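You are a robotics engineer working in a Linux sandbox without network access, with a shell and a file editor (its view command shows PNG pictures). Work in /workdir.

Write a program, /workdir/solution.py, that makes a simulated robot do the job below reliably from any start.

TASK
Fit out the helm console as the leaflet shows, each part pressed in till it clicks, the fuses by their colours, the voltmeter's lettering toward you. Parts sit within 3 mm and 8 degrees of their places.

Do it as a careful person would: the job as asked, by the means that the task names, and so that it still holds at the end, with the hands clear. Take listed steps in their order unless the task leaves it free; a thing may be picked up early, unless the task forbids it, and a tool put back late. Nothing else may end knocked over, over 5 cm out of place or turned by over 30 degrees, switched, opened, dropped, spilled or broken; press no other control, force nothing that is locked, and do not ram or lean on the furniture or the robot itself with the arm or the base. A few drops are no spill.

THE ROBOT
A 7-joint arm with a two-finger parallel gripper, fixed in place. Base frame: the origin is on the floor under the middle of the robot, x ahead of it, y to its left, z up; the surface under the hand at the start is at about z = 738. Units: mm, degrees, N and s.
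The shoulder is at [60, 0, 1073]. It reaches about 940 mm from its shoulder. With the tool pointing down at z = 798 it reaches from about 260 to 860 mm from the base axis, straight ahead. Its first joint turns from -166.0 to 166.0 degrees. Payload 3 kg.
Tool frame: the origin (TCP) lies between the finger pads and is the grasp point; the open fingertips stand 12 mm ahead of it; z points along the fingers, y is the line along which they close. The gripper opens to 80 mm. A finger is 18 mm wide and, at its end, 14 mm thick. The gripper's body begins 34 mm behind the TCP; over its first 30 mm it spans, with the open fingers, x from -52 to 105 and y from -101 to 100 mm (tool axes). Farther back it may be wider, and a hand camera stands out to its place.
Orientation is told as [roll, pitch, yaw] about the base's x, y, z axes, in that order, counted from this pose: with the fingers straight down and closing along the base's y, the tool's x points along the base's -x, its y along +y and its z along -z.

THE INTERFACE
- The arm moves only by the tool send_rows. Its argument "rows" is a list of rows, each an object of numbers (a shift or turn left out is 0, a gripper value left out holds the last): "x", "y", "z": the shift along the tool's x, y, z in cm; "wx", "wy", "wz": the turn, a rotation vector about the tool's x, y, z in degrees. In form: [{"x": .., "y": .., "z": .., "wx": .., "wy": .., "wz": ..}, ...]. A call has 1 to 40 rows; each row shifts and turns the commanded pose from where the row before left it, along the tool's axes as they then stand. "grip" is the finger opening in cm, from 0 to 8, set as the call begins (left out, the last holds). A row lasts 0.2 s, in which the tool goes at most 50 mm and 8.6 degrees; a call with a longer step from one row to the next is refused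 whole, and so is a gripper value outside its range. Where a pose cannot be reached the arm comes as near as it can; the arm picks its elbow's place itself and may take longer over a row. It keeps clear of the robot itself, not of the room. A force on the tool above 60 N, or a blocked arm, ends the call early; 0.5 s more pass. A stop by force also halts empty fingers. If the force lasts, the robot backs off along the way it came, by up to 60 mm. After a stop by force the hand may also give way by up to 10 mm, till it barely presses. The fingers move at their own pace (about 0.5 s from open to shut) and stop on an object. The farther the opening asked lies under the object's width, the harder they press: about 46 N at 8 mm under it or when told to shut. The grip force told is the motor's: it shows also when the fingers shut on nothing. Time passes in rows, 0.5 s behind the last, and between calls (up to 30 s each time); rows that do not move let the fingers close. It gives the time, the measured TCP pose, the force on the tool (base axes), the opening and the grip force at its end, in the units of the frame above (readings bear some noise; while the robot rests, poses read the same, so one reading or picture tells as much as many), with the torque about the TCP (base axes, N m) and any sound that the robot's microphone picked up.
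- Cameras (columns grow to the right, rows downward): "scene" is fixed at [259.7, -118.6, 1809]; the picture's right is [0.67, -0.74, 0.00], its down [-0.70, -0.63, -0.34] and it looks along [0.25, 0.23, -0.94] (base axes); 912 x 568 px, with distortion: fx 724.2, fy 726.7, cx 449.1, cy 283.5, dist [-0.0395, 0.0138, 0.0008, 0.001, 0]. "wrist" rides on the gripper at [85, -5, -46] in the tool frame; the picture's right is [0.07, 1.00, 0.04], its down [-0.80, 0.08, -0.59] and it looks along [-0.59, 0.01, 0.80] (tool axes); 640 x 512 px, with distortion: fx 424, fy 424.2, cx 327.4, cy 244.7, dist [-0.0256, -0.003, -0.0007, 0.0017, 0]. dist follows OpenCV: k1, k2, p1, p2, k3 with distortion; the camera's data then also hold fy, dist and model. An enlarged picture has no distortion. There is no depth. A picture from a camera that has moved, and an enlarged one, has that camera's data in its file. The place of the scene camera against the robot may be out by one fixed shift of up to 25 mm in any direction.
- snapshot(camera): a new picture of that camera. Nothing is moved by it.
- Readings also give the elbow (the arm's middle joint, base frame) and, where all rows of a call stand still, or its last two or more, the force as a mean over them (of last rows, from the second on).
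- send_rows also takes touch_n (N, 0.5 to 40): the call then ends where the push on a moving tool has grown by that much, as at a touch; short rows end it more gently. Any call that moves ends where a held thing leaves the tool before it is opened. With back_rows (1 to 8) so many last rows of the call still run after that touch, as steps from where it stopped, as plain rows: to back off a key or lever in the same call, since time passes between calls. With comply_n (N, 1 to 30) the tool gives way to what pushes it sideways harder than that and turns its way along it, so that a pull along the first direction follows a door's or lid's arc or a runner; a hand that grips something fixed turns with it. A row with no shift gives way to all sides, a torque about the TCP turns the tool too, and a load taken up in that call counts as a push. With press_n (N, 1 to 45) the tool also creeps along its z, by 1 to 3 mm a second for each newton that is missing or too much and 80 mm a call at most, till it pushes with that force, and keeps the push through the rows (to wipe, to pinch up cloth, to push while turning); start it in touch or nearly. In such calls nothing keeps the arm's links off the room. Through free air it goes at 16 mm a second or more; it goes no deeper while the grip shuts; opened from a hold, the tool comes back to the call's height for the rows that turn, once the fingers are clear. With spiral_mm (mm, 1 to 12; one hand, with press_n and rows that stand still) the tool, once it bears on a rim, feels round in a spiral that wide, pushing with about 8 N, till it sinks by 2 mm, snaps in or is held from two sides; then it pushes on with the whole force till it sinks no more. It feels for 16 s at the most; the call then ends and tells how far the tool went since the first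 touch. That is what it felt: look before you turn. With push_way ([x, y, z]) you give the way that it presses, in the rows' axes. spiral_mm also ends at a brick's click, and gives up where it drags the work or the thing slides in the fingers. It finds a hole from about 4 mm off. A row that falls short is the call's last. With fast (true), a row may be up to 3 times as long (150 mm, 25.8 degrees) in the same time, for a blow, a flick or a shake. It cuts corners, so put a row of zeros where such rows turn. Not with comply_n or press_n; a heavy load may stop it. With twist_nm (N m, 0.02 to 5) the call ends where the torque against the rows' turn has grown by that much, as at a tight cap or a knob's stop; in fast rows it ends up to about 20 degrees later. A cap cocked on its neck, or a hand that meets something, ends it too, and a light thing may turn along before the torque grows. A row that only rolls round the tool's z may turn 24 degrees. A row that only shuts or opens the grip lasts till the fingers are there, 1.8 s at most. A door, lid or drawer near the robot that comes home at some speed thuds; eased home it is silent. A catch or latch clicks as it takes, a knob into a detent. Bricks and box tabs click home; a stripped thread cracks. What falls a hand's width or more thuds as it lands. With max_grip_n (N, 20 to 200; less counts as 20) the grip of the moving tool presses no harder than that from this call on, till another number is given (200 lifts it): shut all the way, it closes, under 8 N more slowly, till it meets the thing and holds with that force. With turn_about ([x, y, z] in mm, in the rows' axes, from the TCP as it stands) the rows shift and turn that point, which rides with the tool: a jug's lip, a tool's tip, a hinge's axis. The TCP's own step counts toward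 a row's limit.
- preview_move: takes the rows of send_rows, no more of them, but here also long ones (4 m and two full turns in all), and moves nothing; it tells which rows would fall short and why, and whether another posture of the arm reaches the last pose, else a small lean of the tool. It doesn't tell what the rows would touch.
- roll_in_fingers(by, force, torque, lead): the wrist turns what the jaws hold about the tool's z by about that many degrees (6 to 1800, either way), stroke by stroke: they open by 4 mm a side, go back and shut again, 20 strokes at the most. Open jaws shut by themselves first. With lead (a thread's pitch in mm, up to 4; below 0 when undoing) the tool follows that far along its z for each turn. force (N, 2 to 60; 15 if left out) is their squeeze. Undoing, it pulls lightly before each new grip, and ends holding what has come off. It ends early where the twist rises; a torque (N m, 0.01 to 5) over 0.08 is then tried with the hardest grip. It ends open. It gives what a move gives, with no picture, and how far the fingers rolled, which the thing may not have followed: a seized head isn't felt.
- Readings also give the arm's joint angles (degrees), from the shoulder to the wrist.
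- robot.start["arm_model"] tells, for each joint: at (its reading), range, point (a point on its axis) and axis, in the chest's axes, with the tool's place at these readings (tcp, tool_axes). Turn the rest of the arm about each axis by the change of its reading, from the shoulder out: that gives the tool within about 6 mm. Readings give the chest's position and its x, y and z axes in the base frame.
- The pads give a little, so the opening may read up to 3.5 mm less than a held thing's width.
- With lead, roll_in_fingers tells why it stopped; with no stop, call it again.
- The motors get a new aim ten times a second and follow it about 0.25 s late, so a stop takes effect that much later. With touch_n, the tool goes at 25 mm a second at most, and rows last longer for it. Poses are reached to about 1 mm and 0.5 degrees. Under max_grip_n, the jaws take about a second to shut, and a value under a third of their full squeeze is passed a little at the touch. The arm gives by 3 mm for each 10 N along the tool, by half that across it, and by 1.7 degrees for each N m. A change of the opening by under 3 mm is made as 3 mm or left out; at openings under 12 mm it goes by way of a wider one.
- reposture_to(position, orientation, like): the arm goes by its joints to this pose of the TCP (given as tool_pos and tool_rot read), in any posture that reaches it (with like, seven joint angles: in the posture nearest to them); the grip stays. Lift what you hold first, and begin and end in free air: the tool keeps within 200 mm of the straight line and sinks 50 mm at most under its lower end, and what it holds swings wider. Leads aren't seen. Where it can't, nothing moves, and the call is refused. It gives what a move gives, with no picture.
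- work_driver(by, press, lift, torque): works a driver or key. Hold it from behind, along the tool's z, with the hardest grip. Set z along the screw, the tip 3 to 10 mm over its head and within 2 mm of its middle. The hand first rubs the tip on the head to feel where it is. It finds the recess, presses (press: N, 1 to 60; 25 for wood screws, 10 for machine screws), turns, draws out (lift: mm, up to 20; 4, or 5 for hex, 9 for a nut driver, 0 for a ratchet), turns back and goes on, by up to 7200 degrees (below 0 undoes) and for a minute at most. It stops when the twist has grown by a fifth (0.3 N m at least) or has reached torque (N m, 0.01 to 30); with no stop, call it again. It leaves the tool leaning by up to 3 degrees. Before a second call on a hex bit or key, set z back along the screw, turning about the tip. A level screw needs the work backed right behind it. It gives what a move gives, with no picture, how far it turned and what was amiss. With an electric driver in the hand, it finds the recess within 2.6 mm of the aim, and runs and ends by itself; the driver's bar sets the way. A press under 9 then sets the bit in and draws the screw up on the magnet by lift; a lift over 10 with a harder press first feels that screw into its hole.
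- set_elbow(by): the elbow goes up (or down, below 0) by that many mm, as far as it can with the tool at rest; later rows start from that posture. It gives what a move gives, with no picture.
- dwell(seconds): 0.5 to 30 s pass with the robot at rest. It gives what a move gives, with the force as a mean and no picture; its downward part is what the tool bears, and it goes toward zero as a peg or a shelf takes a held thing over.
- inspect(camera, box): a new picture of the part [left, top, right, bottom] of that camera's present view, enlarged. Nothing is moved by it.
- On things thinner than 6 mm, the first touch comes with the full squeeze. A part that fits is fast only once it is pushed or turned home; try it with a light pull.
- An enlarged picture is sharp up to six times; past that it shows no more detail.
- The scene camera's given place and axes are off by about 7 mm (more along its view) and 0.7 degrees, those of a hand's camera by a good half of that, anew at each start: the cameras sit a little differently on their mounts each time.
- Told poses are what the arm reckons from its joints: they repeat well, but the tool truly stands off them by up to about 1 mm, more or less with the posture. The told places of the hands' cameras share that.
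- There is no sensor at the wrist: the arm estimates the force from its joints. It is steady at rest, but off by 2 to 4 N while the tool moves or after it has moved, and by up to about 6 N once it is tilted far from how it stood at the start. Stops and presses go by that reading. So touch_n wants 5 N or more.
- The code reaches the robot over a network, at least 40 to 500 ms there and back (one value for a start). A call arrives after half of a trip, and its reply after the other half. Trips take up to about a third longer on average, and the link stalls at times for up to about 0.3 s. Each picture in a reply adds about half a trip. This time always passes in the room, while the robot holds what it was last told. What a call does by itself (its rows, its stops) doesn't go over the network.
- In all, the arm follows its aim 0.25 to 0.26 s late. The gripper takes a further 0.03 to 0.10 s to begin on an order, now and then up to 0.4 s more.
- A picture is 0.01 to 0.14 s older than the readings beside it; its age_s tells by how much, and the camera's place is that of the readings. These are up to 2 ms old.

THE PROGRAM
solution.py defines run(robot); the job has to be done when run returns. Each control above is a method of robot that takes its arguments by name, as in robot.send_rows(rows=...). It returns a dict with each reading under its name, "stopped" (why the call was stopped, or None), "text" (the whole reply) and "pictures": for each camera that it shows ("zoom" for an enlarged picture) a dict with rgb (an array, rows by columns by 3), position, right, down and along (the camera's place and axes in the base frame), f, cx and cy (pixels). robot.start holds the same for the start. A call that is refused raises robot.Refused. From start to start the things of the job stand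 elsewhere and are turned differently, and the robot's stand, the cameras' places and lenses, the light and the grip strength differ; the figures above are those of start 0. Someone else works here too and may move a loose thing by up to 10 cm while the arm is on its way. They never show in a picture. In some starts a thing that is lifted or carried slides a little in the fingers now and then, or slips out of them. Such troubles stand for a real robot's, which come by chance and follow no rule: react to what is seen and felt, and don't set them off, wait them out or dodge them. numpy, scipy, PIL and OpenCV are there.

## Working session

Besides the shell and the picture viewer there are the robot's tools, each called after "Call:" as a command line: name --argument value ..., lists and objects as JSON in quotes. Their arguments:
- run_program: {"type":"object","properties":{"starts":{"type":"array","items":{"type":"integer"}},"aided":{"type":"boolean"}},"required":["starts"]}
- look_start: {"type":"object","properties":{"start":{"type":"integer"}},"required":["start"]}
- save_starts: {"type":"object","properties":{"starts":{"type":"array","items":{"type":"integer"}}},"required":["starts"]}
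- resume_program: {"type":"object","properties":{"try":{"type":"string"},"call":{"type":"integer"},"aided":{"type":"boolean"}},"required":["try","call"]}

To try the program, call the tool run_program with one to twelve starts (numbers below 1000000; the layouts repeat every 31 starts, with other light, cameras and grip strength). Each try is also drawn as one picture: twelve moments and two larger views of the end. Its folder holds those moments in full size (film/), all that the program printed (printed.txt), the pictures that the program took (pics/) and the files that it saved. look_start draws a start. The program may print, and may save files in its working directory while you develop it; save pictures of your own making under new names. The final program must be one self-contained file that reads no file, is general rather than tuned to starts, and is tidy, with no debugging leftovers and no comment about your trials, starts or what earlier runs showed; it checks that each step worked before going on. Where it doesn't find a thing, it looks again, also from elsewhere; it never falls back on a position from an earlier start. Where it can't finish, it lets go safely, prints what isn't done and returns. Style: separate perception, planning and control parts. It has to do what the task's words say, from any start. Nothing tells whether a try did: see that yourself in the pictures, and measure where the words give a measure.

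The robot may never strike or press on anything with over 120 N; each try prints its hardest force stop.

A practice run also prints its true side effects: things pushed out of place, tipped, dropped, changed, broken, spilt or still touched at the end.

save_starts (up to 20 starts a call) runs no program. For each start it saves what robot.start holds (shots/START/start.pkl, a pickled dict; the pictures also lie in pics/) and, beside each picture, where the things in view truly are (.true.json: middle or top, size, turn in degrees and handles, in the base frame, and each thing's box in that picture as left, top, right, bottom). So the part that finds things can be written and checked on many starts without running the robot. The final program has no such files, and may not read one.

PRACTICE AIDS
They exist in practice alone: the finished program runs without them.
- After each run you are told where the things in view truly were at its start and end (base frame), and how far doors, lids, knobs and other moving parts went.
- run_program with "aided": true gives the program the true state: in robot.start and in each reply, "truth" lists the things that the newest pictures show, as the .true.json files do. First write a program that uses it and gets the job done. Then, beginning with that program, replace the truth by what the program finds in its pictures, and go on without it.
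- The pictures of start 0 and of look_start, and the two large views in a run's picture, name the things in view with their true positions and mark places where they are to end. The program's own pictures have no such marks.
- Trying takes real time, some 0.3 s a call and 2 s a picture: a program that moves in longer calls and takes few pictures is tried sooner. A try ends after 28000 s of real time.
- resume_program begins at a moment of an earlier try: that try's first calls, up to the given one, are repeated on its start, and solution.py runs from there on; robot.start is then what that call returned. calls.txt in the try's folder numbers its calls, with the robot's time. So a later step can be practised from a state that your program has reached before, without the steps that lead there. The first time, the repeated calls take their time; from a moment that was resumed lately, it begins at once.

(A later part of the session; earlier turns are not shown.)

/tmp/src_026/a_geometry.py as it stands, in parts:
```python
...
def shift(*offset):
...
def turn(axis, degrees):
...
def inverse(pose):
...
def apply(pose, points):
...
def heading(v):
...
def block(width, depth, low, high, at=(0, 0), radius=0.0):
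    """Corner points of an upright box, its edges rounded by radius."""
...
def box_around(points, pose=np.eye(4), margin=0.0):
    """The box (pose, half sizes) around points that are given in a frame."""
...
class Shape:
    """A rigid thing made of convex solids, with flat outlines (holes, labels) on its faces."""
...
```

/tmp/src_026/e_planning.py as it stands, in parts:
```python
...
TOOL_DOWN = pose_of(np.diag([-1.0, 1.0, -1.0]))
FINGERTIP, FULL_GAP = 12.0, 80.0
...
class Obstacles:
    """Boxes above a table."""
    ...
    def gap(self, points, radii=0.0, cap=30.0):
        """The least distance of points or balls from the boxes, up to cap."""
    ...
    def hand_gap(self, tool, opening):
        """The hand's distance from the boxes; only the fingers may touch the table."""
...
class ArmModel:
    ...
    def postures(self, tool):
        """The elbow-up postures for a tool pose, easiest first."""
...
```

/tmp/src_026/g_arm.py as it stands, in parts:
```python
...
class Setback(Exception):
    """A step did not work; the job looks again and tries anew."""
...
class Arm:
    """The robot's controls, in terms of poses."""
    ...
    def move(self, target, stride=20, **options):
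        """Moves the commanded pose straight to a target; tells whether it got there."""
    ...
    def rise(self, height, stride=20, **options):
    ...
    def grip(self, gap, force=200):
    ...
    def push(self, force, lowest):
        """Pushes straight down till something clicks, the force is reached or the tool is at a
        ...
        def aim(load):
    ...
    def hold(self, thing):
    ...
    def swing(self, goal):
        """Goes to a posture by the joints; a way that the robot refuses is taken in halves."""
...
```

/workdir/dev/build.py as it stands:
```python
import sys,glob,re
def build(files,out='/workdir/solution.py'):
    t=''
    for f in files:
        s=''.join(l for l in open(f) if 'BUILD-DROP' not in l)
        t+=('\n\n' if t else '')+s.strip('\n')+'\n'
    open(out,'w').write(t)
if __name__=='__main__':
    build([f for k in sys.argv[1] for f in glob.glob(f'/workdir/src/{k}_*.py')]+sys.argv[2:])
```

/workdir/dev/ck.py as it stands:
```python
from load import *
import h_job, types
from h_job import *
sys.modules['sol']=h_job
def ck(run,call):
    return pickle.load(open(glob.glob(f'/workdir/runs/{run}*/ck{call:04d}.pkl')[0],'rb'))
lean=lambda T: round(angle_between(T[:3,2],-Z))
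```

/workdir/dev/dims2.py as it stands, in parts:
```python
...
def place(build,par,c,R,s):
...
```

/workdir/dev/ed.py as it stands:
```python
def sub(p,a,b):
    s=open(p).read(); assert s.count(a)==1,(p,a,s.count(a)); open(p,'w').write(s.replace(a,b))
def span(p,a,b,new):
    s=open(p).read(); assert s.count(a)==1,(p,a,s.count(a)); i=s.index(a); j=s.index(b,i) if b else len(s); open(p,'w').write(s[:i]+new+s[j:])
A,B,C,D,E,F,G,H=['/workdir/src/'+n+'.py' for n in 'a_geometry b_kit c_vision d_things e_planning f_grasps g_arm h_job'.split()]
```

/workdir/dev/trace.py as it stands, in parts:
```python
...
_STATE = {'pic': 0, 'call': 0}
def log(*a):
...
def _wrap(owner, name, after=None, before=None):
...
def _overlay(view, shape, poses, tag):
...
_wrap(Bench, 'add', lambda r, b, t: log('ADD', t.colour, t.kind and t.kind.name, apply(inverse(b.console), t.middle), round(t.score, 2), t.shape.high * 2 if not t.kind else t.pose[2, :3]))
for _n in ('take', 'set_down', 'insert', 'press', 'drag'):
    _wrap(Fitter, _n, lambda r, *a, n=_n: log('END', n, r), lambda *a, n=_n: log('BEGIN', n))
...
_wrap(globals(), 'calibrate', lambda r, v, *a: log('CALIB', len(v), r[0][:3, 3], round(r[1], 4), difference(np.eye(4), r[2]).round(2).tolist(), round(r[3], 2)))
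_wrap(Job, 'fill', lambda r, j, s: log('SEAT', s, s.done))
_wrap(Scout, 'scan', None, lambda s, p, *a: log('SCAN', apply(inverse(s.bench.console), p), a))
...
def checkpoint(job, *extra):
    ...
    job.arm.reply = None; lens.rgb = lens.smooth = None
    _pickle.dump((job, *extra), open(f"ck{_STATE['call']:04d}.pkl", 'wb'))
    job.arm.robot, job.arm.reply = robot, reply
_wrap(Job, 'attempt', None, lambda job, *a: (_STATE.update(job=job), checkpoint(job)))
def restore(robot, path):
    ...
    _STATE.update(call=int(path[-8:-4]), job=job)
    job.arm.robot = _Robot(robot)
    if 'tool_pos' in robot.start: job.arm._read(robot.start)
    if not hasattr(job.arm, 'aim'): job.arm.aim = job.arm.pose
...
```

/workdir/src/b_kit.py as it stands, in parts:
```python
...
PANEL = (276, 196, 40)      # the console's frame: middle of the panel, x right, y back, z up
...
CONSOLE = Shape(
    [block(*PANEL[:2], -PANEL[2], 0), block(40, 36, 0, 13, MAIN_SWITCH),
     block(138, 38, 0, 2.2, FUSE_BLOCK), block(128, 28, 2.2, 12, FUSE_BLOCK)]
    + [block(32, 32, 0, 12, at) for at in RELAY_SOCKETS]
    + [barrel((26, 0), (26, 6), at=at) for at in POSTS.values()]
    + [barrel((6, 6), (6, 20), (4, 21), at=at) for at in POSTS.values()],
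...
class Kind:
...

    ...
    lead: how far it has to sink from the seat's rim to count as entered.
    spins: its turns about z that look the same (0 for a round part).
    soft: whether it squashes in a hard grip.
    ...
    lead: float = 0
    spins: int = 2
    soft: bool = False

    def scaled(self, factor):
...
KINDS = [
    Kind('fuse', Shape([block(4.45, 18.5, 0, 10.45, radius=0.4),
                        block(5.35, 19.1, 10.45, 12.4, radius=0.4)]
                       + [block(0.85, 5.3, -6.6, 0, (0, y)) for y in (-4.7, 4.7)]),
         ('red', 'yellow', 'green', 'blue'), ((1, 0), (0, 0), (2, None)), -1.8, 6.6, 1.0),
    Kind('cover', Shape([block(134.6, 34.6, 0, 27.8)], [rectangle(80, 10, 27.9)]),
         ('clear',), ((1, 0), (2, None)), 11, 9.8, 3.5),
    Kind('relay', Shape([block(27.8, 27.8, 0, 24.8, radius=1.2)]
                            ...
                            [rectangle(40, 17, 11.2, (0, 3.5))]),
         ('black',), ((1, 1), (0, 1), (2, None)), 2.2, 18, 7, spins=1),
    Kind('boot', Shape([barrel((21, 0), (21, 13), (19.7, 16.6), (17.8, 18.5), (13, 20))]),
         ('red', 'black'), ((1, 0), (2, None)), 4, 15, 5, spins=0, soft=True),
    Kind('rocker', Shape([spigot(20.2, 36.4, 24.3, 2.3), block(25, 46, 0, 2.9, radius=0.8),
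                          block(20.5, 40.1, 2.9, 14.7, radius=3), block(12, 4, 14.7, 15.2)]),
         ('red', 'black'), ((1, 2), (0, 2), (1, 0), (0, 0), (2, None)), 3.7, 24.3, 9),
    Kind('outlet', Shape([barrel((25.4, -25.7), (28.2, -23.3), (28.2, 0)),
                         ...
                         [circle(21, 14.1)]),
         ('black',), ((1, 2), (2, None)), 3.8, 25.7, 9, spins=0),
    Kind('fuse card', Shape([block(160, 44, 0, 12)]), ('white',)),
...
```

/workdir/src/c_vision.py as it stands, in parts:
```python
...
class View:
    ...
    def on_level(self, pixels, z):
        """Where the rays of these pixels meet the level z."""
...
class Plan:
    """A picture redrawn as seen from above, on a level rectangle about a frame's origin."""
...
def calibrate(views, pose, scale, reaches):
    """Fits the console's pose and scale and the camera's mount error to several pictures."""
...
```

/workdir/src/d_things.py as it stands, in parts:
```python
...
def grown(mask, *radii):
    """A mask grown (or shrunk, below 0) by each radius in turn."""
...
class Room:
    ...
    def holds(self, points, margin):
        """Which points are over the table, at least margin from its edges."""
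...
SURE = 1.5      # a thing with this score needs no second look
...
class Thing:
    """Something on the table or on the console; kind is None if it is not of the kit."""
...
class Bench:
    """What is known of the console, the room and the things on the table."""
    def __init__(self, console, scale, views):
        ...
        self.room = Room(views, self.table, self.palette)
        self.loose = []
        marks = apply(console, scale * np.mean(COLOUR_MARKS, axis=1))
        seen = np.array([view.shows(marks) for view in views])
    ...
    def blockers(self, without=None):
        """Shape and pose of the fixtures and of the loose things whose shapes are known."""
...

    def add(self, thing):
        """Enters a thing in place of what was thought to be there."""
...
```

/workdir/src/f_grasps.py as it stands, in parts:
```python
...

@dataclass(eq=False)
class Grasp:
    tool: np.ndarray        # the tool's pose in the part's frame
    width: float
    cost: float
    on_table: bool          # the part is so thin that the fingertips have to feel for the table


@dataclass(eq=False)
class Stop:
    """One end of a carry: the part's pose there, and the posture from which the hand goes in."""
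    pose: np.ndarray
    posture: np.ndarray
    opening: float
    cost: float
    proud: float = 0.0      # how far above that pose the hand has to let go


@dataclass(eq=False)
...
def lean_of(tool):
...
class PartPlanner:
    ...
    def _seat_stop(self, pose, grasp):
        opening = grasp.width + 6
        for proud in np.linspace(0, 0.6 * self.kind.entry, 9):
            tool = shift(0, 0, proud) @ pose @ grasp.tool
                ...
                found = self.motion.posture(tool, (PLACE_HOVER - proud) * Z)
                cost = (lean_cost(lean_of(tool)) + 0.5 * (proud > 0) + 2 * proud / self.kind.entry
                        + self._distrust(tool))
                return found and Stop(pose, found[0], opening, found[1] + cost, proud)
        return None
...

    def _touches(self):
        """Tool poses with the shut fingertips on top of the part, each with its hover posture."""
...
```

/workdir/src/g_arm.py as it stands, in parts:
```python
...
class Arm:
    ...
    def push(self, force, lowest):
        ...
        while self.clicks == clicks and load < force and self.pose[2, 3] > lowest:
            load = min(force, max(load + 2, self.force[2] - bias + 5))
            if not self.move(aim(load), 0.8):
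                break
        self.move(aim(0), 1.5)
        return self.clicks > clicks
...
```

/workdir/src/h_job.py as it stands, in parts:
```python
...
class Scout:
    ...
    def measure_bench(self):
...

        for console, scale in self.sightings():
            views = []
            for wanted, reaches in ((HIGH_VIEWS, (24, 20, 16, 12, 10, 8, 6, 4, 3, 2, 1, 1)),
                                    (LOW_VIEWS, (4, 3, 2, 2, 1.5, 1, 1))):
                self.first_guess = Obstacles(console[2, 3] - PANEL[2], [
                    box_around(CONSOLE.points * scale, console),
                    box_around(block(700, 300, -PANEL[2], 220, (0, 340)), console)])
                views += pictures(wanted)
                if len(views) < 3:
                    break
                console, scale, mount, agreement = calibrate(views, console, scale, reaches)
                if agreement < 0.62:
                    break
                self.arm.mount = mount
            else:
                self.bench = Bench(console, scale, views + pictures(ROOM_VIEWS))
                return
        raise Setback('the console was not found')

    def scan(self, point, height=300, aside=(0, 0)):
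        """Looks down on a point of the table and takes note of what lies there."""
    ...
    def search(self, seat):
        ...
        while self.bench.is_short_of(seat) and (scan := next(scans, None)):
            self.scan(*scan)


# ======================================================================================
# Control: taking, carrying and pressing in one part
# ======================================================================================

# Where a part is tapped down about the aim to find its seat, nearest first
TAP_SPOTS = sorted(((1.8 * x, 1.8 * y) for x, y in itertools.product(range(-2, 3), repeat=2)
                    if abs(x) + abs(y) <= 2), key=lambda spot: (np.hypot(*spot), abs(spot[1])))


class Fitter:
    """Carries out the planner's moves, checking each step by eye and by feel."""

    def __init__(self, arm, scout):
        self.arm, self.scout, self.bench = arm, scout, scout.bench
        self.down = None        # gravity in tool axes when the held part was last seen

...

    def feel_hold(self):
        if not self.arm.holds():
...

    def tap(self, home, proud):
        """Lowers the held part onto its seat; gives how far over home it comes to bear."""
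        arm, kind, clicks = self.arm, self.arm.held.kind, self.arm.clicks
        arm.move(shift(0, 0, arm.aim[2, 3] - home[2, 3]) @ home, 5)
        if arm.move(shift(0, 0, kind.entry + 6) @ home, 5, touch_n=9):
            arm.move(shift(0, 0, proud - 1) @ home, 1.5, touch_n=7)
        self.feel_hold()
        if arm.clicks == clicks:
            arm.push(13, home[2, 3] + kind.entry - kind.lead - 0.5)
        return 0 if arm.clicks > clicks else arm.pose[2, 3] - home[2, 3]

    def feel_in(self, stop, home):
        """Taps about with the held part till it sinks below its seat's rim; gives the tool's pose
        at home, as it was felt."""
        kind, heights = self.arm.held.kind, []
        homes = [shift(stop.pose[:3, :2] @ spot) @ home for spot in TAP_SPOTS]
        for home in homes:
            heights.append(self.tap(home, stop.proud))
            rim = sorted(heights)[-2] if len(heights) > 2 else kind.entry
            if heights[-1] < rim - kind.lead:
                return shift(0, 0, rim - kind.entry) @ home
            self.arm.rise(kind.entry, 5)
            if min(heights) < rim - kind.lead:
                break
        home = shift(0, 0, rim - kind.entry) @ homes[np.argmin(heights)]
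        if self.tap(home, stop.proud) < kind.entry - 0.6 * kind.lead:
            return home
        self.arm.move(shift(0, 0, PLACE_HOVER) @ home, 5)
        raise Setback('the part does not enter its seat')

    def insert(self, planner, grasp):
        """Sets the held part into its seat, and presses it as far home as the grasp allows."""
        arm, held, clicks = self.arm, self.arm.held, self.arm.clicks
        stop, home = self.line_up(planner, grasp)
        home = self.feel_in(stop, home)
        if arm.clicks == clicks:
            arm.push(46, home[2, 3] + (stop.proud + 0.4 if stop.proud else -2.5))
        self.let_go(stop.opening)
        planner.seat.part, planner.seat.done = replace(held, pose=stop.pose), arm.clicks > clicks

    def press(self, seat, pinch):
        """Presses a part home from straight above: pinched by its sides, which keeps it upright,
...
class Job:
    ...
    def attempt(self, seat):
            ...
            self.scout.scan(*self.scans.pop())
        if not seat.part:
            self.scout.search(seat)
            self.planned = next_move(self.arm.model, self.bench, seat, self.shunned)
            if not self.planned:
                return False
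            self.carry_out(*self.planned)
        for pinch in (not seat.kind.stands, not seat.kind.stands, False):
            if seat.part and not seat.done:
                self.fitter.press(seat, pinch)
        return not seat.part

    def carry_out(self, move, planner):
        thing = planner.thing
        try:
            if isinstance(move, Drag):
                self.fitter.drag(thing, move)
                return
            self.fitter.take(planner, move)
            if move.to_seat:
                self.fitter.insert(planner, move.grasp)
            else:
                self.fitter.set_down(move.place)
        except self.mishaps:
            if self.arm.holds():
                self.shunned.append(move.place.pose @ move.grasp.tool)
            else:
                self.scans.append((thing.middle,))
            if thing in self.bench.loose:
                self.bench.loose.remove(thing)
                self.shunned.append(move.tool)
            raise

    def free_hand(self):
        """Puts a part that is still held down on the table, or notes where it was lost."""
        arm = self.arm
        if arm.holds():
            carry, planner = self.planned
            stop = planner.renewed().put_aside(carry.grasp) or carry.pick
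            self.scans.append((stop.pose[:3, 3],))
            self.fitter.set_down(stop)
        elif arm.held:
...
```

```bash
cd /workdir; cat > /tmp/exp.py <<'EOF'
def run(robot):
    arm = Arm(robot)
    np.set_printoptions(suppress=True, precision=1, linewidth=200)
    b = heading(arm.pose[:3, 3] - arm.model.shoulder)
    rng = np.random.default_rng(0)
    for trial in range(8):
        T = shift(arm.model.shoulder[:2], 950) @ turn(Z, b + rng.uniform(-10, 10)) @ shift(520 + rng.uniform(-20, 20), 0, 0) @ turn(Z, rng.uniform(-60, 60)) @ turn(Y, rng.uniform(-30, 30)) @ TOOL_DOWN
        arm.swing(arm.model.postures(T)[0])
        R = turn(Z, b)[:3, :3]
        out = []
        def err(t): out.append('(%4.1f %4.1f)' % tuple(((arm.pose - t)[:3, 3] @ R)[:2]))
        err(T)
        T = shift(0, 0, -40) @ T; arm.move(T, 5, touch_n=9); err(T)
        for k in range(4):
            if trial % 2: arm.aim = arm.pose
            T = shift(0, 0, -1 * (trial < 4)) @ T
            arm.move(T); err(T)
        for k in range(2):
            T = shift(0, 0, -5) @ T; arm.move(T, 1.5, touch_n=7); err(T)
        print(trial, *out)
    print(arm.reply['text'])
EOF
python3 dev/build.py abcdefgh /tmp/exp.py
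```

```text
(no output)
```

Call:
run_program --starts '[180]' --aided true

```text
start 180: the program ran to its end; ended at 93 s after 64 calls; force stops 0; side effects: none; picture: runs/029_start180/film.png
truly, at the start (base frame, mm): lamp rocker middle [801.0, 203.0, 747.0], turned -103.0 degrees; lamp rocker middle [505.0, 344.0, 747.0], turned -93.0 degrees; lamp rocker middle [423.0, -147.0, 747.0], turned 29.0 degrees; horn rocker middle [560.0, 225.0, 747.0], turned 28.0 degrees; voltmeter middle [659.0, 233.0, 750.0], turned 83.0 degrees; power outlet barrel middle [764.0, 294.0, 755.0], turned -144.0 degrees; main switch grip middle [529.0, 117.0, 751.0], turned 164.0 degrees; cube relay middle [485.0, 38.0, 749.0], turned -174.0 degrees; cube relay middle [757.0, -110.0, 749.0], turned -31.0 degrees; terminal boot middle [692.0, 120.0, 745.0], turned 123.0 degrees; terminal boot middle [466.0, 123.0, 745.0], turned -78.0 degrees; blade fuse middle [405.0, -339.0, 737.0], turned -61.0 degrees; blade fuse middle [422.0, -235.0, 737.0], turned -23.0 degrees; blade fuse middle [483.0, -502.0, 737.0], turned 33.0 degrees; blade fuse middle [665.0, -354.0, 737.0], turned -121.0 degrees; blade fuse middle [445.0, -459.0, 737.0], turned -72.0 degrees
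truly, at the end (base frame, mm): lamp rocker middle [801.0, 203.0, 747.0], turned -103.0 degrees; lamp rocker middle [505.0, 344.0, 747.0], turned -93.0 degrees; horn rocker middle [560.0, 225.0, 747.0], turned 28.0 degrees; voltmeter middle [659.0, 233.0, 750.0], turned 83.0 degrees; power outlet barrel middle [764.0, 294.0, 755.0], turned -144.0 degrees; main switch grip middle [529.0, 117.0, 751.0], turned 164.0 degrees; cube relay middle [485.0, 38.0, 749.0], turned -174.0 degrees; cube relay middle [757.0, -110.0, 749.0], turned -31.0 degrees; terminal boot middle [692.0, 120.0, 745.0], turned 123.0 degrees; terminal boot middle [466.0, 123.0, 745.0], turned -78.0 degrees; blade fuse middle [405.0, -339.0, 737.0], turned -61.0 degrees; blade fuse middle [422.0, -235.0, 737.0], turned -23.0 degrees; blade fuse middle [483.0, -502.0, 737.0], turned 33.0 degrees; blade fuse middle [665.0, -354.0, 737.0], turned -121.0 degrees; blade fuse middle [445.0, -459.0, 737.0], turned -72.0 degrees; fuse cover middle [708.0, -474.0, 749.0], turned -174.0 degrees
0 (-0.3  0.3) (-0.4 -0.1) (-0.4 -0.1) (-0.4 -0.1) (-0.5 -0.3) (-0.5  0.1) (-0.6  0.0) (-0.7 -0.2)
1 (-0.1 -0.2) ( 0.1 -0.5) (-0.7  0.4) ( 0.8  0.4) (-0.7  0.0) (-0.2 -0.6) (-0.2 -0.4) ( 0.5 -0.6)
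2 (-0.4 -0.5) (-0.3 -0.2) (-0.3 -0.4) (-0.2 -0.4) (-0.3 -0.4) (-0.3 -0.4) (-0.4 -0.5) (-0.0 -0.0)
3 (-0.1 -0.2) (-0.2  0.0) (-0.4  0.1) ( 0.4 -0.6) (-0.5  0.2) ( 0.6 -0.6) (-0.2  0.2) ( 0.7  0.2)
4 (-0.1  0.1) (-0.5  0.1) (-0.3  0.1) (-0.3  0.1) (-0.3  0.1) (-0.3  0.1) (-0.4  0.2) (-0.2  0.4)
5 (-0.3 -0.0) ( 0.4  0.3) (-0.4 -0.7) ( 0.4  0.3) (-0.4 -0.4) (-0.6  0.8) ( 0.4  0.3) ( 0.0  0.4)
6 ( 0.0 -0.1) (-0.1  0.2) ( 0.1 -0.3) ( 0.1 -0.3) (-0.0 -0.2) (-0.0 -0.2) ( 0.2 -0.3) ( 0.0  0.1)
7 (-0.3 -0.2) ( 0.1  0.0) ( 0.1 -0.0) ( 0.1 -0.0) ( 0.1 -0.0) ( 0.1 -0.0) (-0.4  0.2) (-0.6  0.2)
time_s: 92.9
tool_pos: [482.2, -312.7, 900.6]
tool_rot: [0.0, -6.7, -14.1]
force: [0.2, 0.1, 0.2]
torque: [-0.01, 0.16, 0.03]
finger_gap: 80.0
finger_force: 0.0
joint angles: [-36.5, 9.6, -0.2, 136.6, 5.5, 27.7, -27.4]
elbow: [168.1, -80.0, 1371.0]
joints allow a turn about the tool's z of: [150.0, -190.0]
chest position: [-0.0, 0.0, 1073.1]
chest axes: [[1.0, 0.0, 0.0], [0.0, 1.0, 0.0], [0.0, 0.0, 1.0]]
```

```bash
cd /workdir; for a in "176 1297 1306" "177 959 968" "179 870 879" "179 1036 1045"; do set -- $a; echo "== $1"; grep PLAN runs/028_start$1/log.txt | awk -v n=$2 '{c=substr($1,2)+0; if(c<=n+2) l=$0} END{print l}' | sed 's/  */ /g' | cut -c1-110; W=110 dev/lg 028_start$1 $2 $3 | grep -E "grip|CONF|touch"; done
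```

```text
== 176
[1294] PLAN black rocker [-419.3 -34.9 -28.3] up [-1. 0. 0.1] (True, 'w', 40, 'lean', 34, 50, 'cost', array([1
[1299] CONFIRM rocker True [1.2 -1.3 0. 0. -0. 0.]
[1300] send {'grip': 5.19} [443.5 642.2 813.7] F [1.2 -1.9 -1.2] gap 51.8 
[1301] send {'touch_n': 8} [456.1 636.4 775.3] F [0. -2.5 -0.1] gap 51.8 
[1302] send {'touch_n': 7} [463.6 633.2 750.7] F [-0.2 -2.3 0.9] gap 51.8 
[1303] CONFIRM rocker True [-0.5 -0.1 0. -0. -0. 0.1]
[1304] send {'grip': 0.0} [463.5 633.2 750.8] F [-0.2 -1.9 1.] gap 44.2 
[1305] send {'grip': 5.19} [463.5 633.2 750.8] F [-0.2 -2. 1.] gap 51.8 
== 177
[957] PLAN red boot [-174.9 -0.8 -31. ] up [ 0. -0. 1.] (True, 'w', 22, 'lean', 0, 0, 'cost', array([0., 0., 0
[961] CONFIRM boot True [-0.3 -0. 0. -0. 0. -2.7]
[962] send {'grip': 3.37} [584.7 278.1 822.4] F [-0.5 -0.5 2.] gap 33.9 
[963] send {'touch_n': 8} [584.3 278. 782.5] F [-0.5 2.2 1.8] gap 33.9 
[964] send {'touch_n': 7} [584.8 278.6 757.3] F [0.2 1.2 2.9] gap 33.9 
[965] CONFIRM boot True [0. 0. 0. 0. 0. 0.]
[966] send {'grip': 0.0} [584.8 278.6 757.4] F [0.1 1.2 2.9] gap 0.0 
[967] send {'grip': 3.37} [584.8 278.6 757.4] F [0.1 1.2 2.8] gap 33.9 
== 179
[868] PLAN black rocker [ -50. -178. -27.6] up [1. 0. 0.1] (True, 'w', 39, 'lean', 34, 50, 'cost', array([1.6,
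[872] CONFIRM rocker True [1.5 0.8 0. -0. 0. -0.6]
[873] send {'grip': 5.14} [441.7 -115.5 823.] F [-1. -0.2 -3.2] gap 51.0 
[874] send {'touch_n': 8} [449.2 -104.3 784.6] F [-2.2 1. -1.4] gap 51.0 
[875] send {'touch_n': 7} [452.9 -98. 760.1] F [0. -0.5 -2.] gap 51.0 
[876] CONFIRM rocker True [-0.7 -0.3 0. -0. 0. 0.]
[877] send {'grip': 0.0} [453. -98. 760.2] F [0.1 -0.6 -1.7] gap 43.7 
[878] send {'grip': 5.14} [453. -98. 760.2] F [0. -0.5 -1.7] gap 51.7 
== 179
[1034] PLAN black outlet [-327.3 195.1 -19.4] up [-0. -0. 1.] (True, 'w', 31, 'lean', 10, 10, 'cost', array([0
[1038] CONFIRM outlet True [-1.1 0.2 0. -0. -0. -0.8]
[1039] send {'grip': 4.28} [856.3 158.3 850.6] F [-1.9 -2.6 -1.9] gap 43.2 
[1040] send {'touch_n': 8} [859.3 157.2 811.] F [-0.8 -0.6 -2.7] gap 43.2 
[1041] send {'touch_n': 7} [860.9 157.3 785.5] F [0.4 -0.8 -2.4] gap 43.2 
[1042] CONFIRM outlet True [-0.9 0.6 0. 0. -0. 1.6]
[1043] send {'grip': 0.0} [860.9 157.2 785.7] F [0.4 -0.8 -2.5] gap 34.2 
[1044] send {'grip': 4.28} [860.9 157.2 785.7] F [0.4 -0.9 -2.4] gap 43.2 
```

```bash
cd /workdir; W=125 dev/lg 028_start176 468 482 | cut -c1-125; echo; W=125 dev/lg 028_start177 758 772 | cut -c1-125
```

```text
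[468] CONFIRM fuse True [0.6 0.4 0. 0. -0. 0.1]
[469] send {'touch_n': 6} [713.5 341.8 747.] F [1.9 -1.3 0.] gap 25.6 @ 8: touch 
[470] send {'grip': 0.0} [713.5 341.8 747.1] F [2.2 -1.3 -0.6] gap 17.6 
[471] INHAND [-0.1 -0.3 -0.2 -0.2 -0.4 -0.] origin [0.3 -0.1 0.2] 0.98
[472] send [713.5 341.6 756.9] F [1. -0.7 -1.5] gap 17.6 
[473] send [714.7 340.8 812.1] F [0.4 -0.2 -0.6] gap 17.6 
[473] END take None
[473] BEGIN set_down
[474] repo [687.4 325.7 857.] F [0.8 0.2 -1.4] gap 17.6 
[475] repo [293.3 332.7 811.5] F [2.1 -0.9 -1.1] gap 0.0 the held thing left the tool 
[475] SETBACK the arm stopped on its way: the held thing left the tool; the commanded pose is now the measured one
[476] send [293.1 332.9 851.4] F [0.7 -0.6 -2.6] gap 0.0 
[476] SCAN [-47.6 -176.8 38.1] ()
[477] repo [317.9 374.2 939.9] F [0.7 -2.4 -1.] gap 0.0 
[479] ADD blue fuse [36.9 -133.9 -37.3] 1.78 [1. -0. 0.]
[479] SCAN [208.3 157.2 -37.4] ()
[480] repo [691. 334.2 944.5] F [-1.1 -1.4 -0.1] gap 0.0 
[481] ADD None None [87.9 284.3 -17.4] 0.0 [169.2 280.8 90.]
[481] PLAN blue fuse [36.9 -133.9 -37.3] up [1. -0. 0.] (False, 'w', 19, 'lean', 2, 2, 'cost', ([2.2, 0. , 0. , 10.7]), 'prou
[481] BEGIN take
[482] send {'grip': 3.09} [690.3 334.3 943.4] F [0.3 0.2 -0.4] gap 31.0 

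[758] send {'touch_n': 7} [443.2 116. 758.6] F [0.2 1.6 1.9] gap 48.4 
[759] CONFIRM relay True [0. 0. 0. 0. 0. 0.]
[760] send {'grip': 0.0} [443.2 116.2 758.7] F [0.3 1.7 2.3] gap 36.4 
[761] INHAND [-0.2 -0.2 -0.4 0. -0.2 -0.] origin [-0.1 0.2 0.4] 0.95
[762] send [442.9 116. 768.2] F [0.6 2.1 -0.1] gap 36.4 
[763] send [442.4 116. 823.6] F [-0.1 0.3 -0.4] gap 36.4 
[763] END take None
[763] BEGIN set_down
[764] repo [472.5 2.7 823.7] F [0.6 0.9 1.8] gap 0.0 the held thing left the tool 
[764] SETBACK the arm stopped on its way: the held thing left the tool; the commanded pose is now the measured one
[765] send [472. 3.7 863.4] F [-0.4 0.4 0.6] gap 0.0 
[765] SCAN [99.1 -116.7 41.5] ()
[766] repo [528.3 4. 951.1] F [-1.4 -0.1 0.6] gap 0.0 
[768] ADD black relay [133.3 -132.9 -27.] 1.86 [-0. -1. -0.]
[768] SCAN [-14.7 -144.6 -27.1] ()
[769] repo [496.4 132.4 950.7] F [-1.1 0.8 1.4] gap 0.0 
[770] PLAN black relay [133.3 -132.9 -27.] up [-0. -1. -0.] (False, 'w', 36, 'lean', 0, 0, 'cost', ([0.7, 0. , 0. , 6.1]), 'p
[770] BEGIN take
[771] send {'grip': 4.85} [495.7 132.9 950.6] F [-0.9 0.6 1.9] gap 49.0 
[772] repo [457.1 -31.4 823.3] F [0.9 0.9 0.9] gap 49.0 
```

```bash
cd /workdir/dev; ls ../runs/028_start175/ck*| tail -2; cat > t51.py <<'EOF'
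from ck import *
np.set_printoptions(suppress=True,precision=1,linewidth=170)
job,=ck('028_start175',int(sys.argv[1])); b=job.bench; C=inverse(b.console)
print('room',b.room.low,b.room.high,'leaflet',(C@b.room.blockers[0][1])[:3,3],heading((C@b.room.blockers[0][1])[:3,0]),'shoulder',apply(C,job.arm.model.shoulder))
for t in b.loose:
    p=apply(C,t.middle)
    if p[0]>0: print(t.colour,t.kind and t.kind.name,p,t.shape.high*2,round(heading((C@t.pose)[:3,0])),(C@t.pose)[:3,1],(C@t.pose)[:3,2])
seat=next(s for s in b.seats if not s.part); t=b.parts_for(seat)[0]
p=PartPlanner(job.arm.model,b,t,seat)
T=p._touches(); print(len(T),[(round(c,1),lean(x)) for c,x,_ in T[:5]],[len(p._slides(l)) for l in (30,60,100)])
print('gap',p.obstacles.gap(t.points,cap=200))
EOF
python3 t51.py 376
```

```text
../runs/028_start175/ck0333.pkl
../runs/028_start175/ck0376.pklTraceback (most recent call last):
  File "/workdir/dev/t51.py", line 3, in <module>
    job,=ck('028_start175',int(sys.argv[1])); b=job.bench; C=inverse(b.console)
         ~~^^^^^^^^^^^^^^^^^^^^^^^^^^^^^^^^^
  File "/workdir/dev/ck.py", line 6, in ck
    return pickle.load(open(glob.glob(f'/workdir/runs/{run}*/ck{call:04d}.pkl')[0],'rb'))
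           ~~~~~~~~~~~^^^^^^^^^^^^^^^^^^^^^^^^^^^^^^^^^^^^^^^^^^^^^^^^^^^^^^^^^^^^^^^^^^^
AttributeError: Can't get attribute 'Refused' on <module '__main__' from '/workdir/dev/t51.py'>
```

```bash
cd /workdir/dev; cat >> ck.py <<'EOF'
class Refused(Exception): pass
EOF
sed -i 's/^    job.arm.robot = _Robot(robot)$/    job.arm.robot = _Robot(robot); job.mishaps = (Setback, robot.Refused)/' trace.py; python3 t51.py 376
```

```text
room [-688 -258] [480 440] leaflet [-194.8  189.7  -38.4] -0.11249730611545387 shoulder [   4.  -536.7  290.2]
clear cover [418.5 -23.3 -25.2] [129.2  33.2  53.6] 89 [-1.  0.  0.] [0. 0. 1.]
black boot [ 212.  -127.7  -28.9] [20.2 20.2 38.4] 47 [-0.7  0.7  0. ] [0. 0. 1.]
red fuse [248.9 209.9 -36.4] [ 5.1 18.3 23.8] -50 [ 0.8  0.6 -0. ] [-0.6  0.8  0. ]
None None [134.6 316.8 -16.1] [236.9 220.5  90. ] 90 [-1. -0.  0.] [0. 0. 1.]
black rocker [  65.  -134.4  -27. ] [24.  44.2 29.2] -141 [ 0.6 -0.8 -0. ] [-0.8 -0.6  0.1]
white fuse card [224.6   0.4 -32.8] [153.6  42.2  23. ] 161 [-0.3 -0.9  0. ] [0. 0. 1.]
0 [] [36, 36, 36]
gap -5.1779438440170225
```

```bash
cd /workdir/dev; python3 - <<'EOF'
from ed import *
span(H,"        for console, scale in self.sightings():","    def scan(self",'''        for console, scale in self.sightings():
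            self.first_guess = Obstacles(console[2, 3] - PANEL[2], [
                box_around(CONSOLE.points * scale, console),
                box_around(block(700, 300, -PANEL[2], 220, (0, 340)), console)])
            if len(views := pictures(HIGH_VIEWS)) < 3:
                continue
            console, scale, mount, agreement = calibrate(
                views, console, scale, (24, 20, 16, 12, 10, 8, 6, 4, 3, 2, 1, 1))
            if agreement > 0.62:
                self.arm.mount = mount
                console, scale, self.arm.mount, _ = calibrate(
                    views + pictures(LOW_VIEWS), console, scale, (4, 3, 2, 2, 1.5, 1, 1))
                self.bench = Bench(console, scale, views + pictures(ROOM_VIEWS))
                return
        raise Setback('the console was not found')

''')
span(H,"# Where a part is tapped down","class Fitter:","")
sub(H,'''by eye and by feel."""

''','''by eye and by feel."""

    TAPS = 14

''')
span(H,"    def tap(self","    def press(self",'''    def tap(self, home, proud):
        """Lowers the held part onto its seat; gives how far over home it comes to bear."""
        arm, kind, clicks = self.arm, self.arm.held.kind, self.arm.clicks
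        if arm.move(shift(0, 0, kind.entry + 8) @ home, 5, touch_n=9):
            arm.move(shift(0, 0, proud - 1) @ home, 1.5, touch_n=7)
        if arm.clicks == clicks:
            arm.push(14, home[2, 3] + kind.entry - kind.lead - 1)
        self.feel_hold()
        return 0 if arm.clicks > clicks else arm.pose[2, 3] - home[2, 3]

    def feel_in(self, planner, grasp):
        """Taps with the held part along a widening spiral till it sinks below its seat's rim.

        Gives the stop there and the tool's pose at home.
        """
        kind, missed = planner.kind, []
        spots = [apply(turn(Z, 137.5 * k), kind.play * np.sqrt(k) * X) for k in range(self.TAPS)]
        for _ in range(self.TAPS):
            (stop, home), spot = self.line_up(planner, grasp), spots.pop(0)
            height = self.tap(shift(spot) @ home, stop.proud)
            missed = sorted(missed + [(height, spot)], key=lambda tap: tap[0])
            rim = min(missed[-2][0] + 0.3, kind.entry + 1) if len(missed) > 2 else kind.entry
            if height < rim - kind.lead:
                return stop, home
            if missed[0][0] < rim - kind.lead:      # the rim lies higher than it seemed at first
                spots.insert(0, missed.pop(0)[1])
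            self.arm.rise(max(PLACE_HOVER - 12 - height, 5), 10)
        raise Setback('the part does not enter its seat')

    def insert(self, planner, grasp):
        """Sets the held part into its seat, and presses it as far home as the grasp allows."""
        arm, held, clicks = self.arm, self.arm.held, self.arm.clicks
        stop, home = self.feel_in(planner, grasp)
        if arm.clicks == clicks:
            arm.push(46, home[2, 3] + (stop.proud + 0.4 if stop.proud else -2.5))
        self.let_go(stop.opening)
        planner.seat.part, planner.seat.done = replace(held, pose=stop.pose), arm.clicks > clicks

''')
sub(B,'''    spins: its turns''','''    play: about how far off its seat it may be aimed and still go in.
    spins: its turns''')
sub(B,'''    spins: int = 2
''','''    play: float = 1.2
    spins: int = 2
''')
sub(B,"11, 9.8, 3.5),","11, 9.8, 6.2, play=0.55),")
sub(B,"4, 15, 5, spins=0, soft=True),","4, 15, 5, play=0.55, spins=0, soft=True),")
sub(B,"3.7, 24.3, 9),","4.3, 24.3, 6),")
sub(B,"3.8, 25.7, 9, spins=0),","5, 25.7, 6, spins=0),")
sub(B,"2.2, 18, 7, spins=1),","2.2, 18, 5.5, spins=1),")
sub(F,"for proud in np.linspace(0, 0.6 * self.kind.entry, 9):","for proud in np.linspace(0, min(0.6 * entry, entry - self.kind.lead - 1), 9):")
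sub(F,"        opening = grasp.width + 6\n","        opening, entry = grasp.width + 6, self.kind.entry\n")
sub(F,'''                cost = (lean_cost(lean_of(tool)) + 0.5 * (proud > 0) + 2 * proud / self.kind.entry
                        + self._distrust(tool))
''','''                cost = (lean_cost(lean_of(tool)) + 0.5 * (proud > 0) + 2 * proud / entry
                        + self._distrust(tool))
''')
EOF
cd ..; grep -h -B9 -A12 "TAP rocker.*below rim [4-8]\." runs/028_start17[689]/log.txt | grep -E "send|TAP" | sed 's/  */ /g' | cut -c1-90 | head -24; cat dev/t34.py | head -30
```

```text
[1049] send [447.3 353.1 861.9] F [ 0. -2.8 -2.7] gap 39.8 
[1050] send {'touch_n': 9} [447.2 352.7 832.4] F [ 1.2 -2. -3. ] gap 39.8 
[1051] send {'touch_n': 7} [447.4 353.4 823.4] F [ 0.3 -2. -1.5] gap 39.8 stopped in row 9
[1052] send [447.4 353.4 823.4] F [1.2 0.2 2.7] gap 39.8 
[1053] send [447.4 353.3 823.4] F [2.5 1.1 6. ] gap 39.8 
[1054] send [447.5 353.7 823. ] F [3.2 1.1 7.3] gap 39.8 
[1055] send [447.4 353.7 818.9] F [3. 2.6 0.7] gap 39.8 
[1056] send [447.5 353.8 818.9] F [ 2.1 1.2 -2.3] gap 39.8 
[1056] TAP rocker [446.8 352.8 802.1] below rim 7.5
[1057] send [447. 352. 843.] F [-1. -2.7 -2.9] gap 39.8 
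[1058] send [448.5 350.6 843. ] F [ 0.1 -2.7 -2. ] gap 39.8 
[1059] send {'touch_n': 9} [448.4 351.4 832.8] F [ 0.6 -0.5 -2.3] gap 39.8 
[1060] send {'touch_n': 7} [448.2 351.4 826. ] F [ 0.2 -1. -0.9] gap 39.8 stopped in row 8
[1061] send [448.2 351.3 826. ] F [-2.4 -1. 4.6] gap 39.8 
[1062] send [447.7 351.9 824.5] F [ 0.2 -0.1 4.4] gap 39.8 
[1063] send [447.7 352.4 823.9] F [1.4 1.4 8.6] gap 39.8 
[1064] send [447.6 352.7 823.6] F [ 0.8 1.1 10.8] gap 39.8 
[1065] send [447.8 352.2 824. ] F [ 0.3 0.6 -0.1] gap 39.8 
[1065] TAP rocker [448.1 351.6 802.1] below rim 2.4
[1066] send [449. 350.9 847.7] F [-0.1 -2.7 -3. ] gap 39.8 
[1067] send [446.1 352.5 847.6] F [-1.2 -2.3 -2.4] gap 39.8 
[1075] TAP rocker [445.4 354. 802.1] below rim 12.4
[1076] send [447.3 352.8 838.4] F [ 0.7 -1.7 -2. ] gap 39.8 
[1077] send [449.5 353.3 838.4] F [ 0.6 -2. -1.4] gap 39.8 
from replay import *
ArmModel.barred=[]
def fix_room(r,job):
    fs=[f for f in views_of(r,job) if 'wrist' in f]
    first=next(k for k,f in enumerate(views_of(r,job)) if 'zoom' in f)-1
    vs=[view_of(f,job) for f in fs[max(0,first-8):first]]
    job.bench.room=Room(vs,job.bench.table,job.bench.palette)
def dry(job,tag):
    b=job.bench; m=job.arm.model; o=[]; t0=time.time(); q=job.arm.joints; worst=0
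    for seat in b.seats:
        if not b.parts_for(seat): continue
        s=seat.kind.name[:3]+':'
        for k in range(9):
            t=time.time()
            plans=next_move(m,b,seat,[])
            worst=max(worst,time.time()-t)
            if not plans: th=b.parts_for(seat)[0]; s+='NONE%s'%apply(inverse(b.console),th.middle)[:2].round(); break
            c,th=plans[0],plans[1].thing; s+='' if seat.takes(th) else 'CLEAR'+th.kind.name[:3]
            mo=Motion(m,Obstacles.of(b,th))
            if isinstance(c,Drag):
                if mo.route(q,c.posture,0,np.zeros((0,3))) is None: s+='NOWAY'
                q=c.posture; s+='DRAG%d/%d,'%(lean(c.tool),np.linalg.norm(c.way)); th.pose=shift(c.way)@th.pose; continue
            for g,load in ((c.pick.posture,np.zeros((0,3))),(c.place.posture,apply(inverse(c.grasp.tool),box_skin(th.shape,15)))):
                R=mo.route(q,g,c.pick.opening,load)
                if R is None: s+='NOWAY'
                q=g
            s+='%d>%d'%(lean(c.tool),lean(c.place.pose@c.grasp.tool))
            if c.to_seat: s+=('p%.0f'%c.place.proud if c.place.proud else '')+('(%.0f,%.0f)'%(c.pick.cost,c.place.cost) if c.pick.cost>2.5 or c.place.cost>4 else ''); break
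            s+=','; th.pose=c.place.pose; th.holder=None
        b.loose.remove(th); th.pose=b.console@shift(seat.place); seat.part=th; o.append(s)
```

```bash
cd /workdir/dev; python3 - <<'EOF'
from ed import *
sub(G,'''            load = min(force, max(load + 2, self.force[2] - bias + 5))
            if not self.move(aim(load), 0.8):
                break
''','''            load, height = min(force, max(load + 2, self.force[2] - bias + 5)), self.pose[2, 3]
            if not self.move(aim(load), 0.8):
                break
            if self.pose[2, 3] < height - 1.5:      # it has given way
                load = min(load, 8)
''')
EOF
cat > t52.py <<'EOF'
from ck import *
import time
for d in sorted(glob.glob('/workdir/runs/026*'))[int(sys.argv[1])::2]:
  o=[]
  for floor in (3.7,4.3):
    job,=pickle.load(open(sorted(glob.glob(d+'/ck*.pkl'))[0],'rb')); b=job.bench
    K={k.name:k.scaled(b.scale) for k in KINDS}; K['rocker'].finger_floor=floor*b.scale
    for t in b.loose:
        if t.kind: t.kind=K[t.kind.name]; t.shape=t.kind.shape
    for s in b.seats: s.kind=K[s.kind.name]
    for seat in b.seats:
        if not b.parts_for(seat): continue
        th=b.parts_for(seat)[0]
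        if seat.kind.name=='rocker':
            r=next_move(job.arm.model,b,seat,[])
            if r: c,th=r[0],r[1].thing
            o.append('none' if not r else 'drag' if isinstance(c,Drag) else '%s%d>%d:%.1f'%('' if c.to_seat else 'R',lean(c.tool),lean(c.place.pose@c.grasp.tool),c.grasp.cost))
        b.loose.remove(th); th.pose=b.console@shift(seat.place); seat.part=th
    o.append('|')
  print(d[-3:],*o,flush=True)
EOF
(OMP_NUM_THREADS=1 python3 t52.py 0 & OMP_NUM_THREADS=1 python3 t52.py 1; wait)
```

```text
163 28>57:1.1 R28>29:1.7 drag R0>1:0.0 | 28>57:1.2 R28>29:1.7 drag R0>1:0.0 |
165 R0>1:0.0 R0>1:0.0 R5>6:0.9 28>57:1.3 | R0>1:0.0 R0>1:0.0 R5>6:0.9 28>57:1.4 |
164 49>36:2.0 28>57:1.0 drag 28>57:1.0 | 49>36:2.1 28>57:1.1 drag 28>57:1.1 |
166 28>57:1.3 R40>45:1.8 drag R0>1:0.0 | 28>57:1.4 R40>45:1.8 drag R0>1:0.0 |
167 drag drag R40>45:1.7 49>36:2.1 | drag drag R40>45:1.7 49>36:2.2 |
168 49>36:2.3 drag drag 34>51:1.7 | 49>36:2.4 drag drag 34>51:1.8 |
169 28>57:1.1 49>36:2.1 drag drag | 28>57:1.2 49>36:2.2 drag drag |
170 R0>1:0.0 R0>1:0.2 R0>1:0.2 R28>29:1.7 | R0>1:0.0 R0>1:0.2 R0>1:0.2 R28>29:1.7 |
171 49>36:2.3 49>36:2.3 R20>65:0.9 34>51:1.7 | 49>36:2.4 49>36:2.4 R20>65:0.9 34>51:1.7 |
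172 28>57:1.3 34>51:1.6 R52>33:2.4 R0>1:0.0 | 28>57:1.4 34>51:1.7 R52>33:2.4 R0>1:0.0 |
173 28>57:1.4 49>36:2.3 R20>65:0.9 40>45:2.0 | 28>57:1.5 49>36:2.4 R20>65:0.9 40>45:2.0 |
174 R5>6:0.9 R11>12:1.1 drag 34>51:1.4 | R5>6:0.9 R11>12:1.1 drag 34>51:1.5 |
```

```bash
cd /workdir/dev; python3 - <<'EOF'
from ed import *
span(F,'''@dataclass(eq=False)
class Carry:''','''@dataclass(eq=False)
class Drag:''','''@dataclass(eq=False)
class Pickup:
    grasp: Grasp
    pick: Stop

    @property
    def tool(self):
        return self.pick.pose @ self.grasp.tool


@dataclass(eq=False)
class Carry(Pickup):
    place: Stop
    to_seat: bool
    cost: float             # of this carry and of all that is left to do with the part


''')
sub(F,'''    def _touches(self):''','''    def off_console(self):
        """A pickup from straight above, for a stray part of which only a box is known; or None."""
        pickups = []
        for yaw, height in itertools.product(range(0, 360, 15), (2, 5, 9, 16, 24, 32)):
            tool = shift(0, 0, height + FINGERTIP) @ turn(Z, yaw) @ TOOL_DOWN
            width, skew = np.ptp(self.thing.shape.points @ tool[:3, 1]), abs((yaw + 45) % 90 - 45)
            grasp = Grasp(tool, width, height / 3 + skew / 15 + width / 30, True)
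            if (width + 12 < FULL_GAP and self.obstacles.hand_gap(self.thing.pose @ tool, width - 3) > 0
                    and (pick := self.on_table(self.thing.pose, grasp, margin=0.5))):
                pickups.append(Pickup(grasp, pick))
        return min(pickups, key=lambda p: p.grasp.cost + p.pick.cost, default=None)

    def _touches(self):''')
sub(D,"        self.loose = []\n","        self.loose, self.first_view = [], views[0]\n")
sub(D,'''    def add(self, thing):''','''    def stray(self, view, seat):
        """A seat's part that has fallen onto the console, as a box round what has changed there
        since the first view; or None."""
        view.blockers += [(thing.shape, thing.pose) for thing in self.fitted]
        height, half = np.ptp(seat.kind.shape.points, axis=0).min(), self.shape.high[:2] - 4
        before, now = (Plan(v, self.console @ shift(0, 0, height / 2), -half, half, 1)
                       for v in (self.first_view, view))
        change = np.log(now.rgb + 8) - np.log(before.rgb + 8)
        change = np.abs(change - np.median(change, axis=(0, 1))).max(2)
        new = grown(before.seen & now.seen, -3) & (change > (0.15 if seat.colour == 'clear' else 0.45))
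        new = grown(new, -1, 1)
        labels = ndimage.label(grown(new, 12))[0][new]
        places = now.places[new][labels == np.bincount(labels, minlength=1).argmax()]
        if len(places) < 50:
            return None
        at, size, yaw = cv2.minAreaRect(places.astype(np.float32))
        return Thing(seat.kind, Shape([block(*np.add(size, 1), 0, height)]),
                     self.console @ shift(at, 0) @ turn(Z, yaw), seat.colour)

    def add(self, thing):''')
sub(H,'''            self.scan(*scan)


''','''            self.scan(*scan)

    def find_stray(self, seat):
        """Seeks a missing part on the console."""
        first = self.bench.first_view
        view = self.look(first.eye, first.on_level(first.centre, self.bench.console[2, 3]))
        return view and self.bench.stray(view, seat)


''')
sub(H,'''    def feel_hold(self):''','''    def pluck(self, thing, pickup):
        """Lifts a stray part off the console, by feel."""
        arm = self.arm
        arm.grip(pickup.pick.opening)
        self.scout.travel(pickup.pick.posture)
        if arm.move(shift(0, 0, 30) @ pickup.tool, 5, touch_n=8):
            arm.move(shift(0, 0, -8) @ pickup.tool, 1.5, touch_n=6)
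        arm.grip(0, thing.kind.squeeze)
        if arm.gap < 0.7 or not arm.rise(PICK_HOVER, 3, touch_n=12):
            arm.grip(pickup.pick.opening)
            self.back_out()
            raise Setback('the stray part did not come')
        arm.hold(replace(thing, pose=inverse(pickup.grasp.tool)))

    def feel_hold(self):''')
sub(H,'''        self.let_go(stop.opening)
        bench.add(replace(held, pose=stop.pose, score=SURE))
''','''        self.let_go(stop.opening)
''')
span(H,"        if not seat.part:\n            self.scout.search(seat)","    def free_hand(self):",'''        if not seat.part:
            self.planned = self.plan(seat)
            if not self.planned:
                return False
            self.carry_out(*self.planned)
        for pinch in (not seat.kind.stands, not seat.kind.stands, False):
            if seat.part and not seat.done:
                self.fitter.press(seat, pinch)
        if seat.part and not seat.done:
            seat.part = None
            raise Setback('it did not click')
        return True

    def plan(self, seat):
        """The next move for a seat, with its planner; or None."""
        self.scout.search(seat)
        if self.bench.is_short_of(seat) and (stray := self.scout.find_stray(seat)):
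            planner = PartPlanner(self.arm.model, self.bench, stray, seat, self.shunned)
            if pickup := planner.off_console():
                return pickup, planner
        return next_move(self.arm.model, self.bench, seat, self.shunned)

    def carry_out(self, move, planner):
        fitter, thing = self.fitter, planner.thing
        try:
            if isinstance(move, Drag):
                fitter.drag(thing, move)
            elif not isinstance(move, Carry):
                fitter.pluck(thing, move)
            elif move.to_seat:
                fitter.take(planner, move)
                fitter.insert(planner, move.grasp)
            else:
                fitter.take(planner, move)
                fitter.set_down(move.place)
                self.bench.add(Thing(thing.kind, thing.shape, move.place.pose, thing.colour, SURE))
        except self.mishaps:
            if self.arm.holds():
                self.shunned.append(move.place.pose @ move.grasp.tool)
            else:
                self.shunned.append(move.tool)
                self.scans.append((thing.middle,))
                self.bench.loose = [other for other in self.bench.loose if other is not thing]
            raise

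''')
sub(H,'''            carry, planner = self.planned
            stop = planner.renewed().put_aside(carry.grasp) or carry.pick
''','''            pickup, planner = self.planned
            stop = planner.renewed().put_aside(pickup.grasp) or pickup.pick
''')
T='/workdir/dev/trace.py'
sub(T,"""    _pickle.dump((job, *extra), open(f"ck{_STATE['call']:04d}.pkl", 'wb'))
""","""    fv = job.bench.first_view; keep, fv.smooth = fv.smooth, None
    _pickle.dump((job, *extra), open(f"ck{_STATE['call']:04d}.pkl", 'wb'))
    fv.smooth = keep
""")
sub(T,"    if 'tool_pos' in robot.start:","    fv = job.bench.first_view; fv.smooth = cv2.GaussianBlur(fv.rgb.astype(np.float32), (0, 0), 0.9)\n    if 'tool_pos' in robot.start:")
sub(T,"_wrap(Job, 'fill',","""def _stray(r, b, view, seat):
    log('STRAY', r and (apply(inverse(b.console), r.middle), r.shape.high * 2))
    if r: _overlay(view, r.shape, (r.pose,), 'stray')
_wrap(Bench, 'stray', _stray)
_wrap(PartPlanner, 'off_console', lambda r, p: log('PLUCK', r and (round(r.grasp.width), r.grasp.tool[2, 3] - 12, round(r.grasp.cost, 1), round(r.pick.cost, 1)), _STATE['dt']))
_wrap(Job, 'fill',""")
sub(T,"'press', 'drag'):","'press', 'drag', 'pluck'):")
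EOF
cd ..; cat > dev/inject.py <<'EOF'
_rng = np.random.default_rng(1)
_feel_in, _line_up = Fitter.feel_in, Fitter.line_up
_dropped = set()
def _feel(self, planner, grasp):
    global _rng
    if not _dropped: _rng = np.random.default_rng(int(self.bench.scale * 1e5)); _dropped.add(0)
    a, r = _rng.uniform(0, 2 * np.pi), _rng.uniform(0.5, 1.8) * planner.kind.play
    _STATE['off'] = r * np.array([np.cos(a), np.sin(a)])
    if planner.seat not in _dropped and _rng.random() < DROP[planner.kind.name]:
        _dropped.add(planner.seat)
        _line_up(self, planner, grasp)
        log('DROP', planner.seat)
        self.arm.grip(self.arm.gap + 5); self.arm.grip(0)
    _dropped.add(planner.seat)
    return _feel_in(self, planner, grasp)
def _inject(self, planner, grasp):
    stop, home = _line_up(self, planner, grasp)
    log('INJECT', _STATE['off'])
    return stop, shift(_STATE['off'], 0) @ home
Fitter.feel_in, Fitter.line_up = _feel, _inject
DROP = {'fuse': .25, 'cover': .4, 'relay': .3, 'switch grip': .4, 'voltmeter': .4, 'boot': .25, 'rocker': .2, 'outlet': .4}
def _work(self):
    for seat in self.bench.seats: self.fill(seat)
Job.work = _work
EOF
python3 dev/build.py abcdefgh dev/trace.py dev/inject.py; df -h /workdir | tail -1
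```

```text
/dev/vda        252G  5.8G   76G   8% /
```

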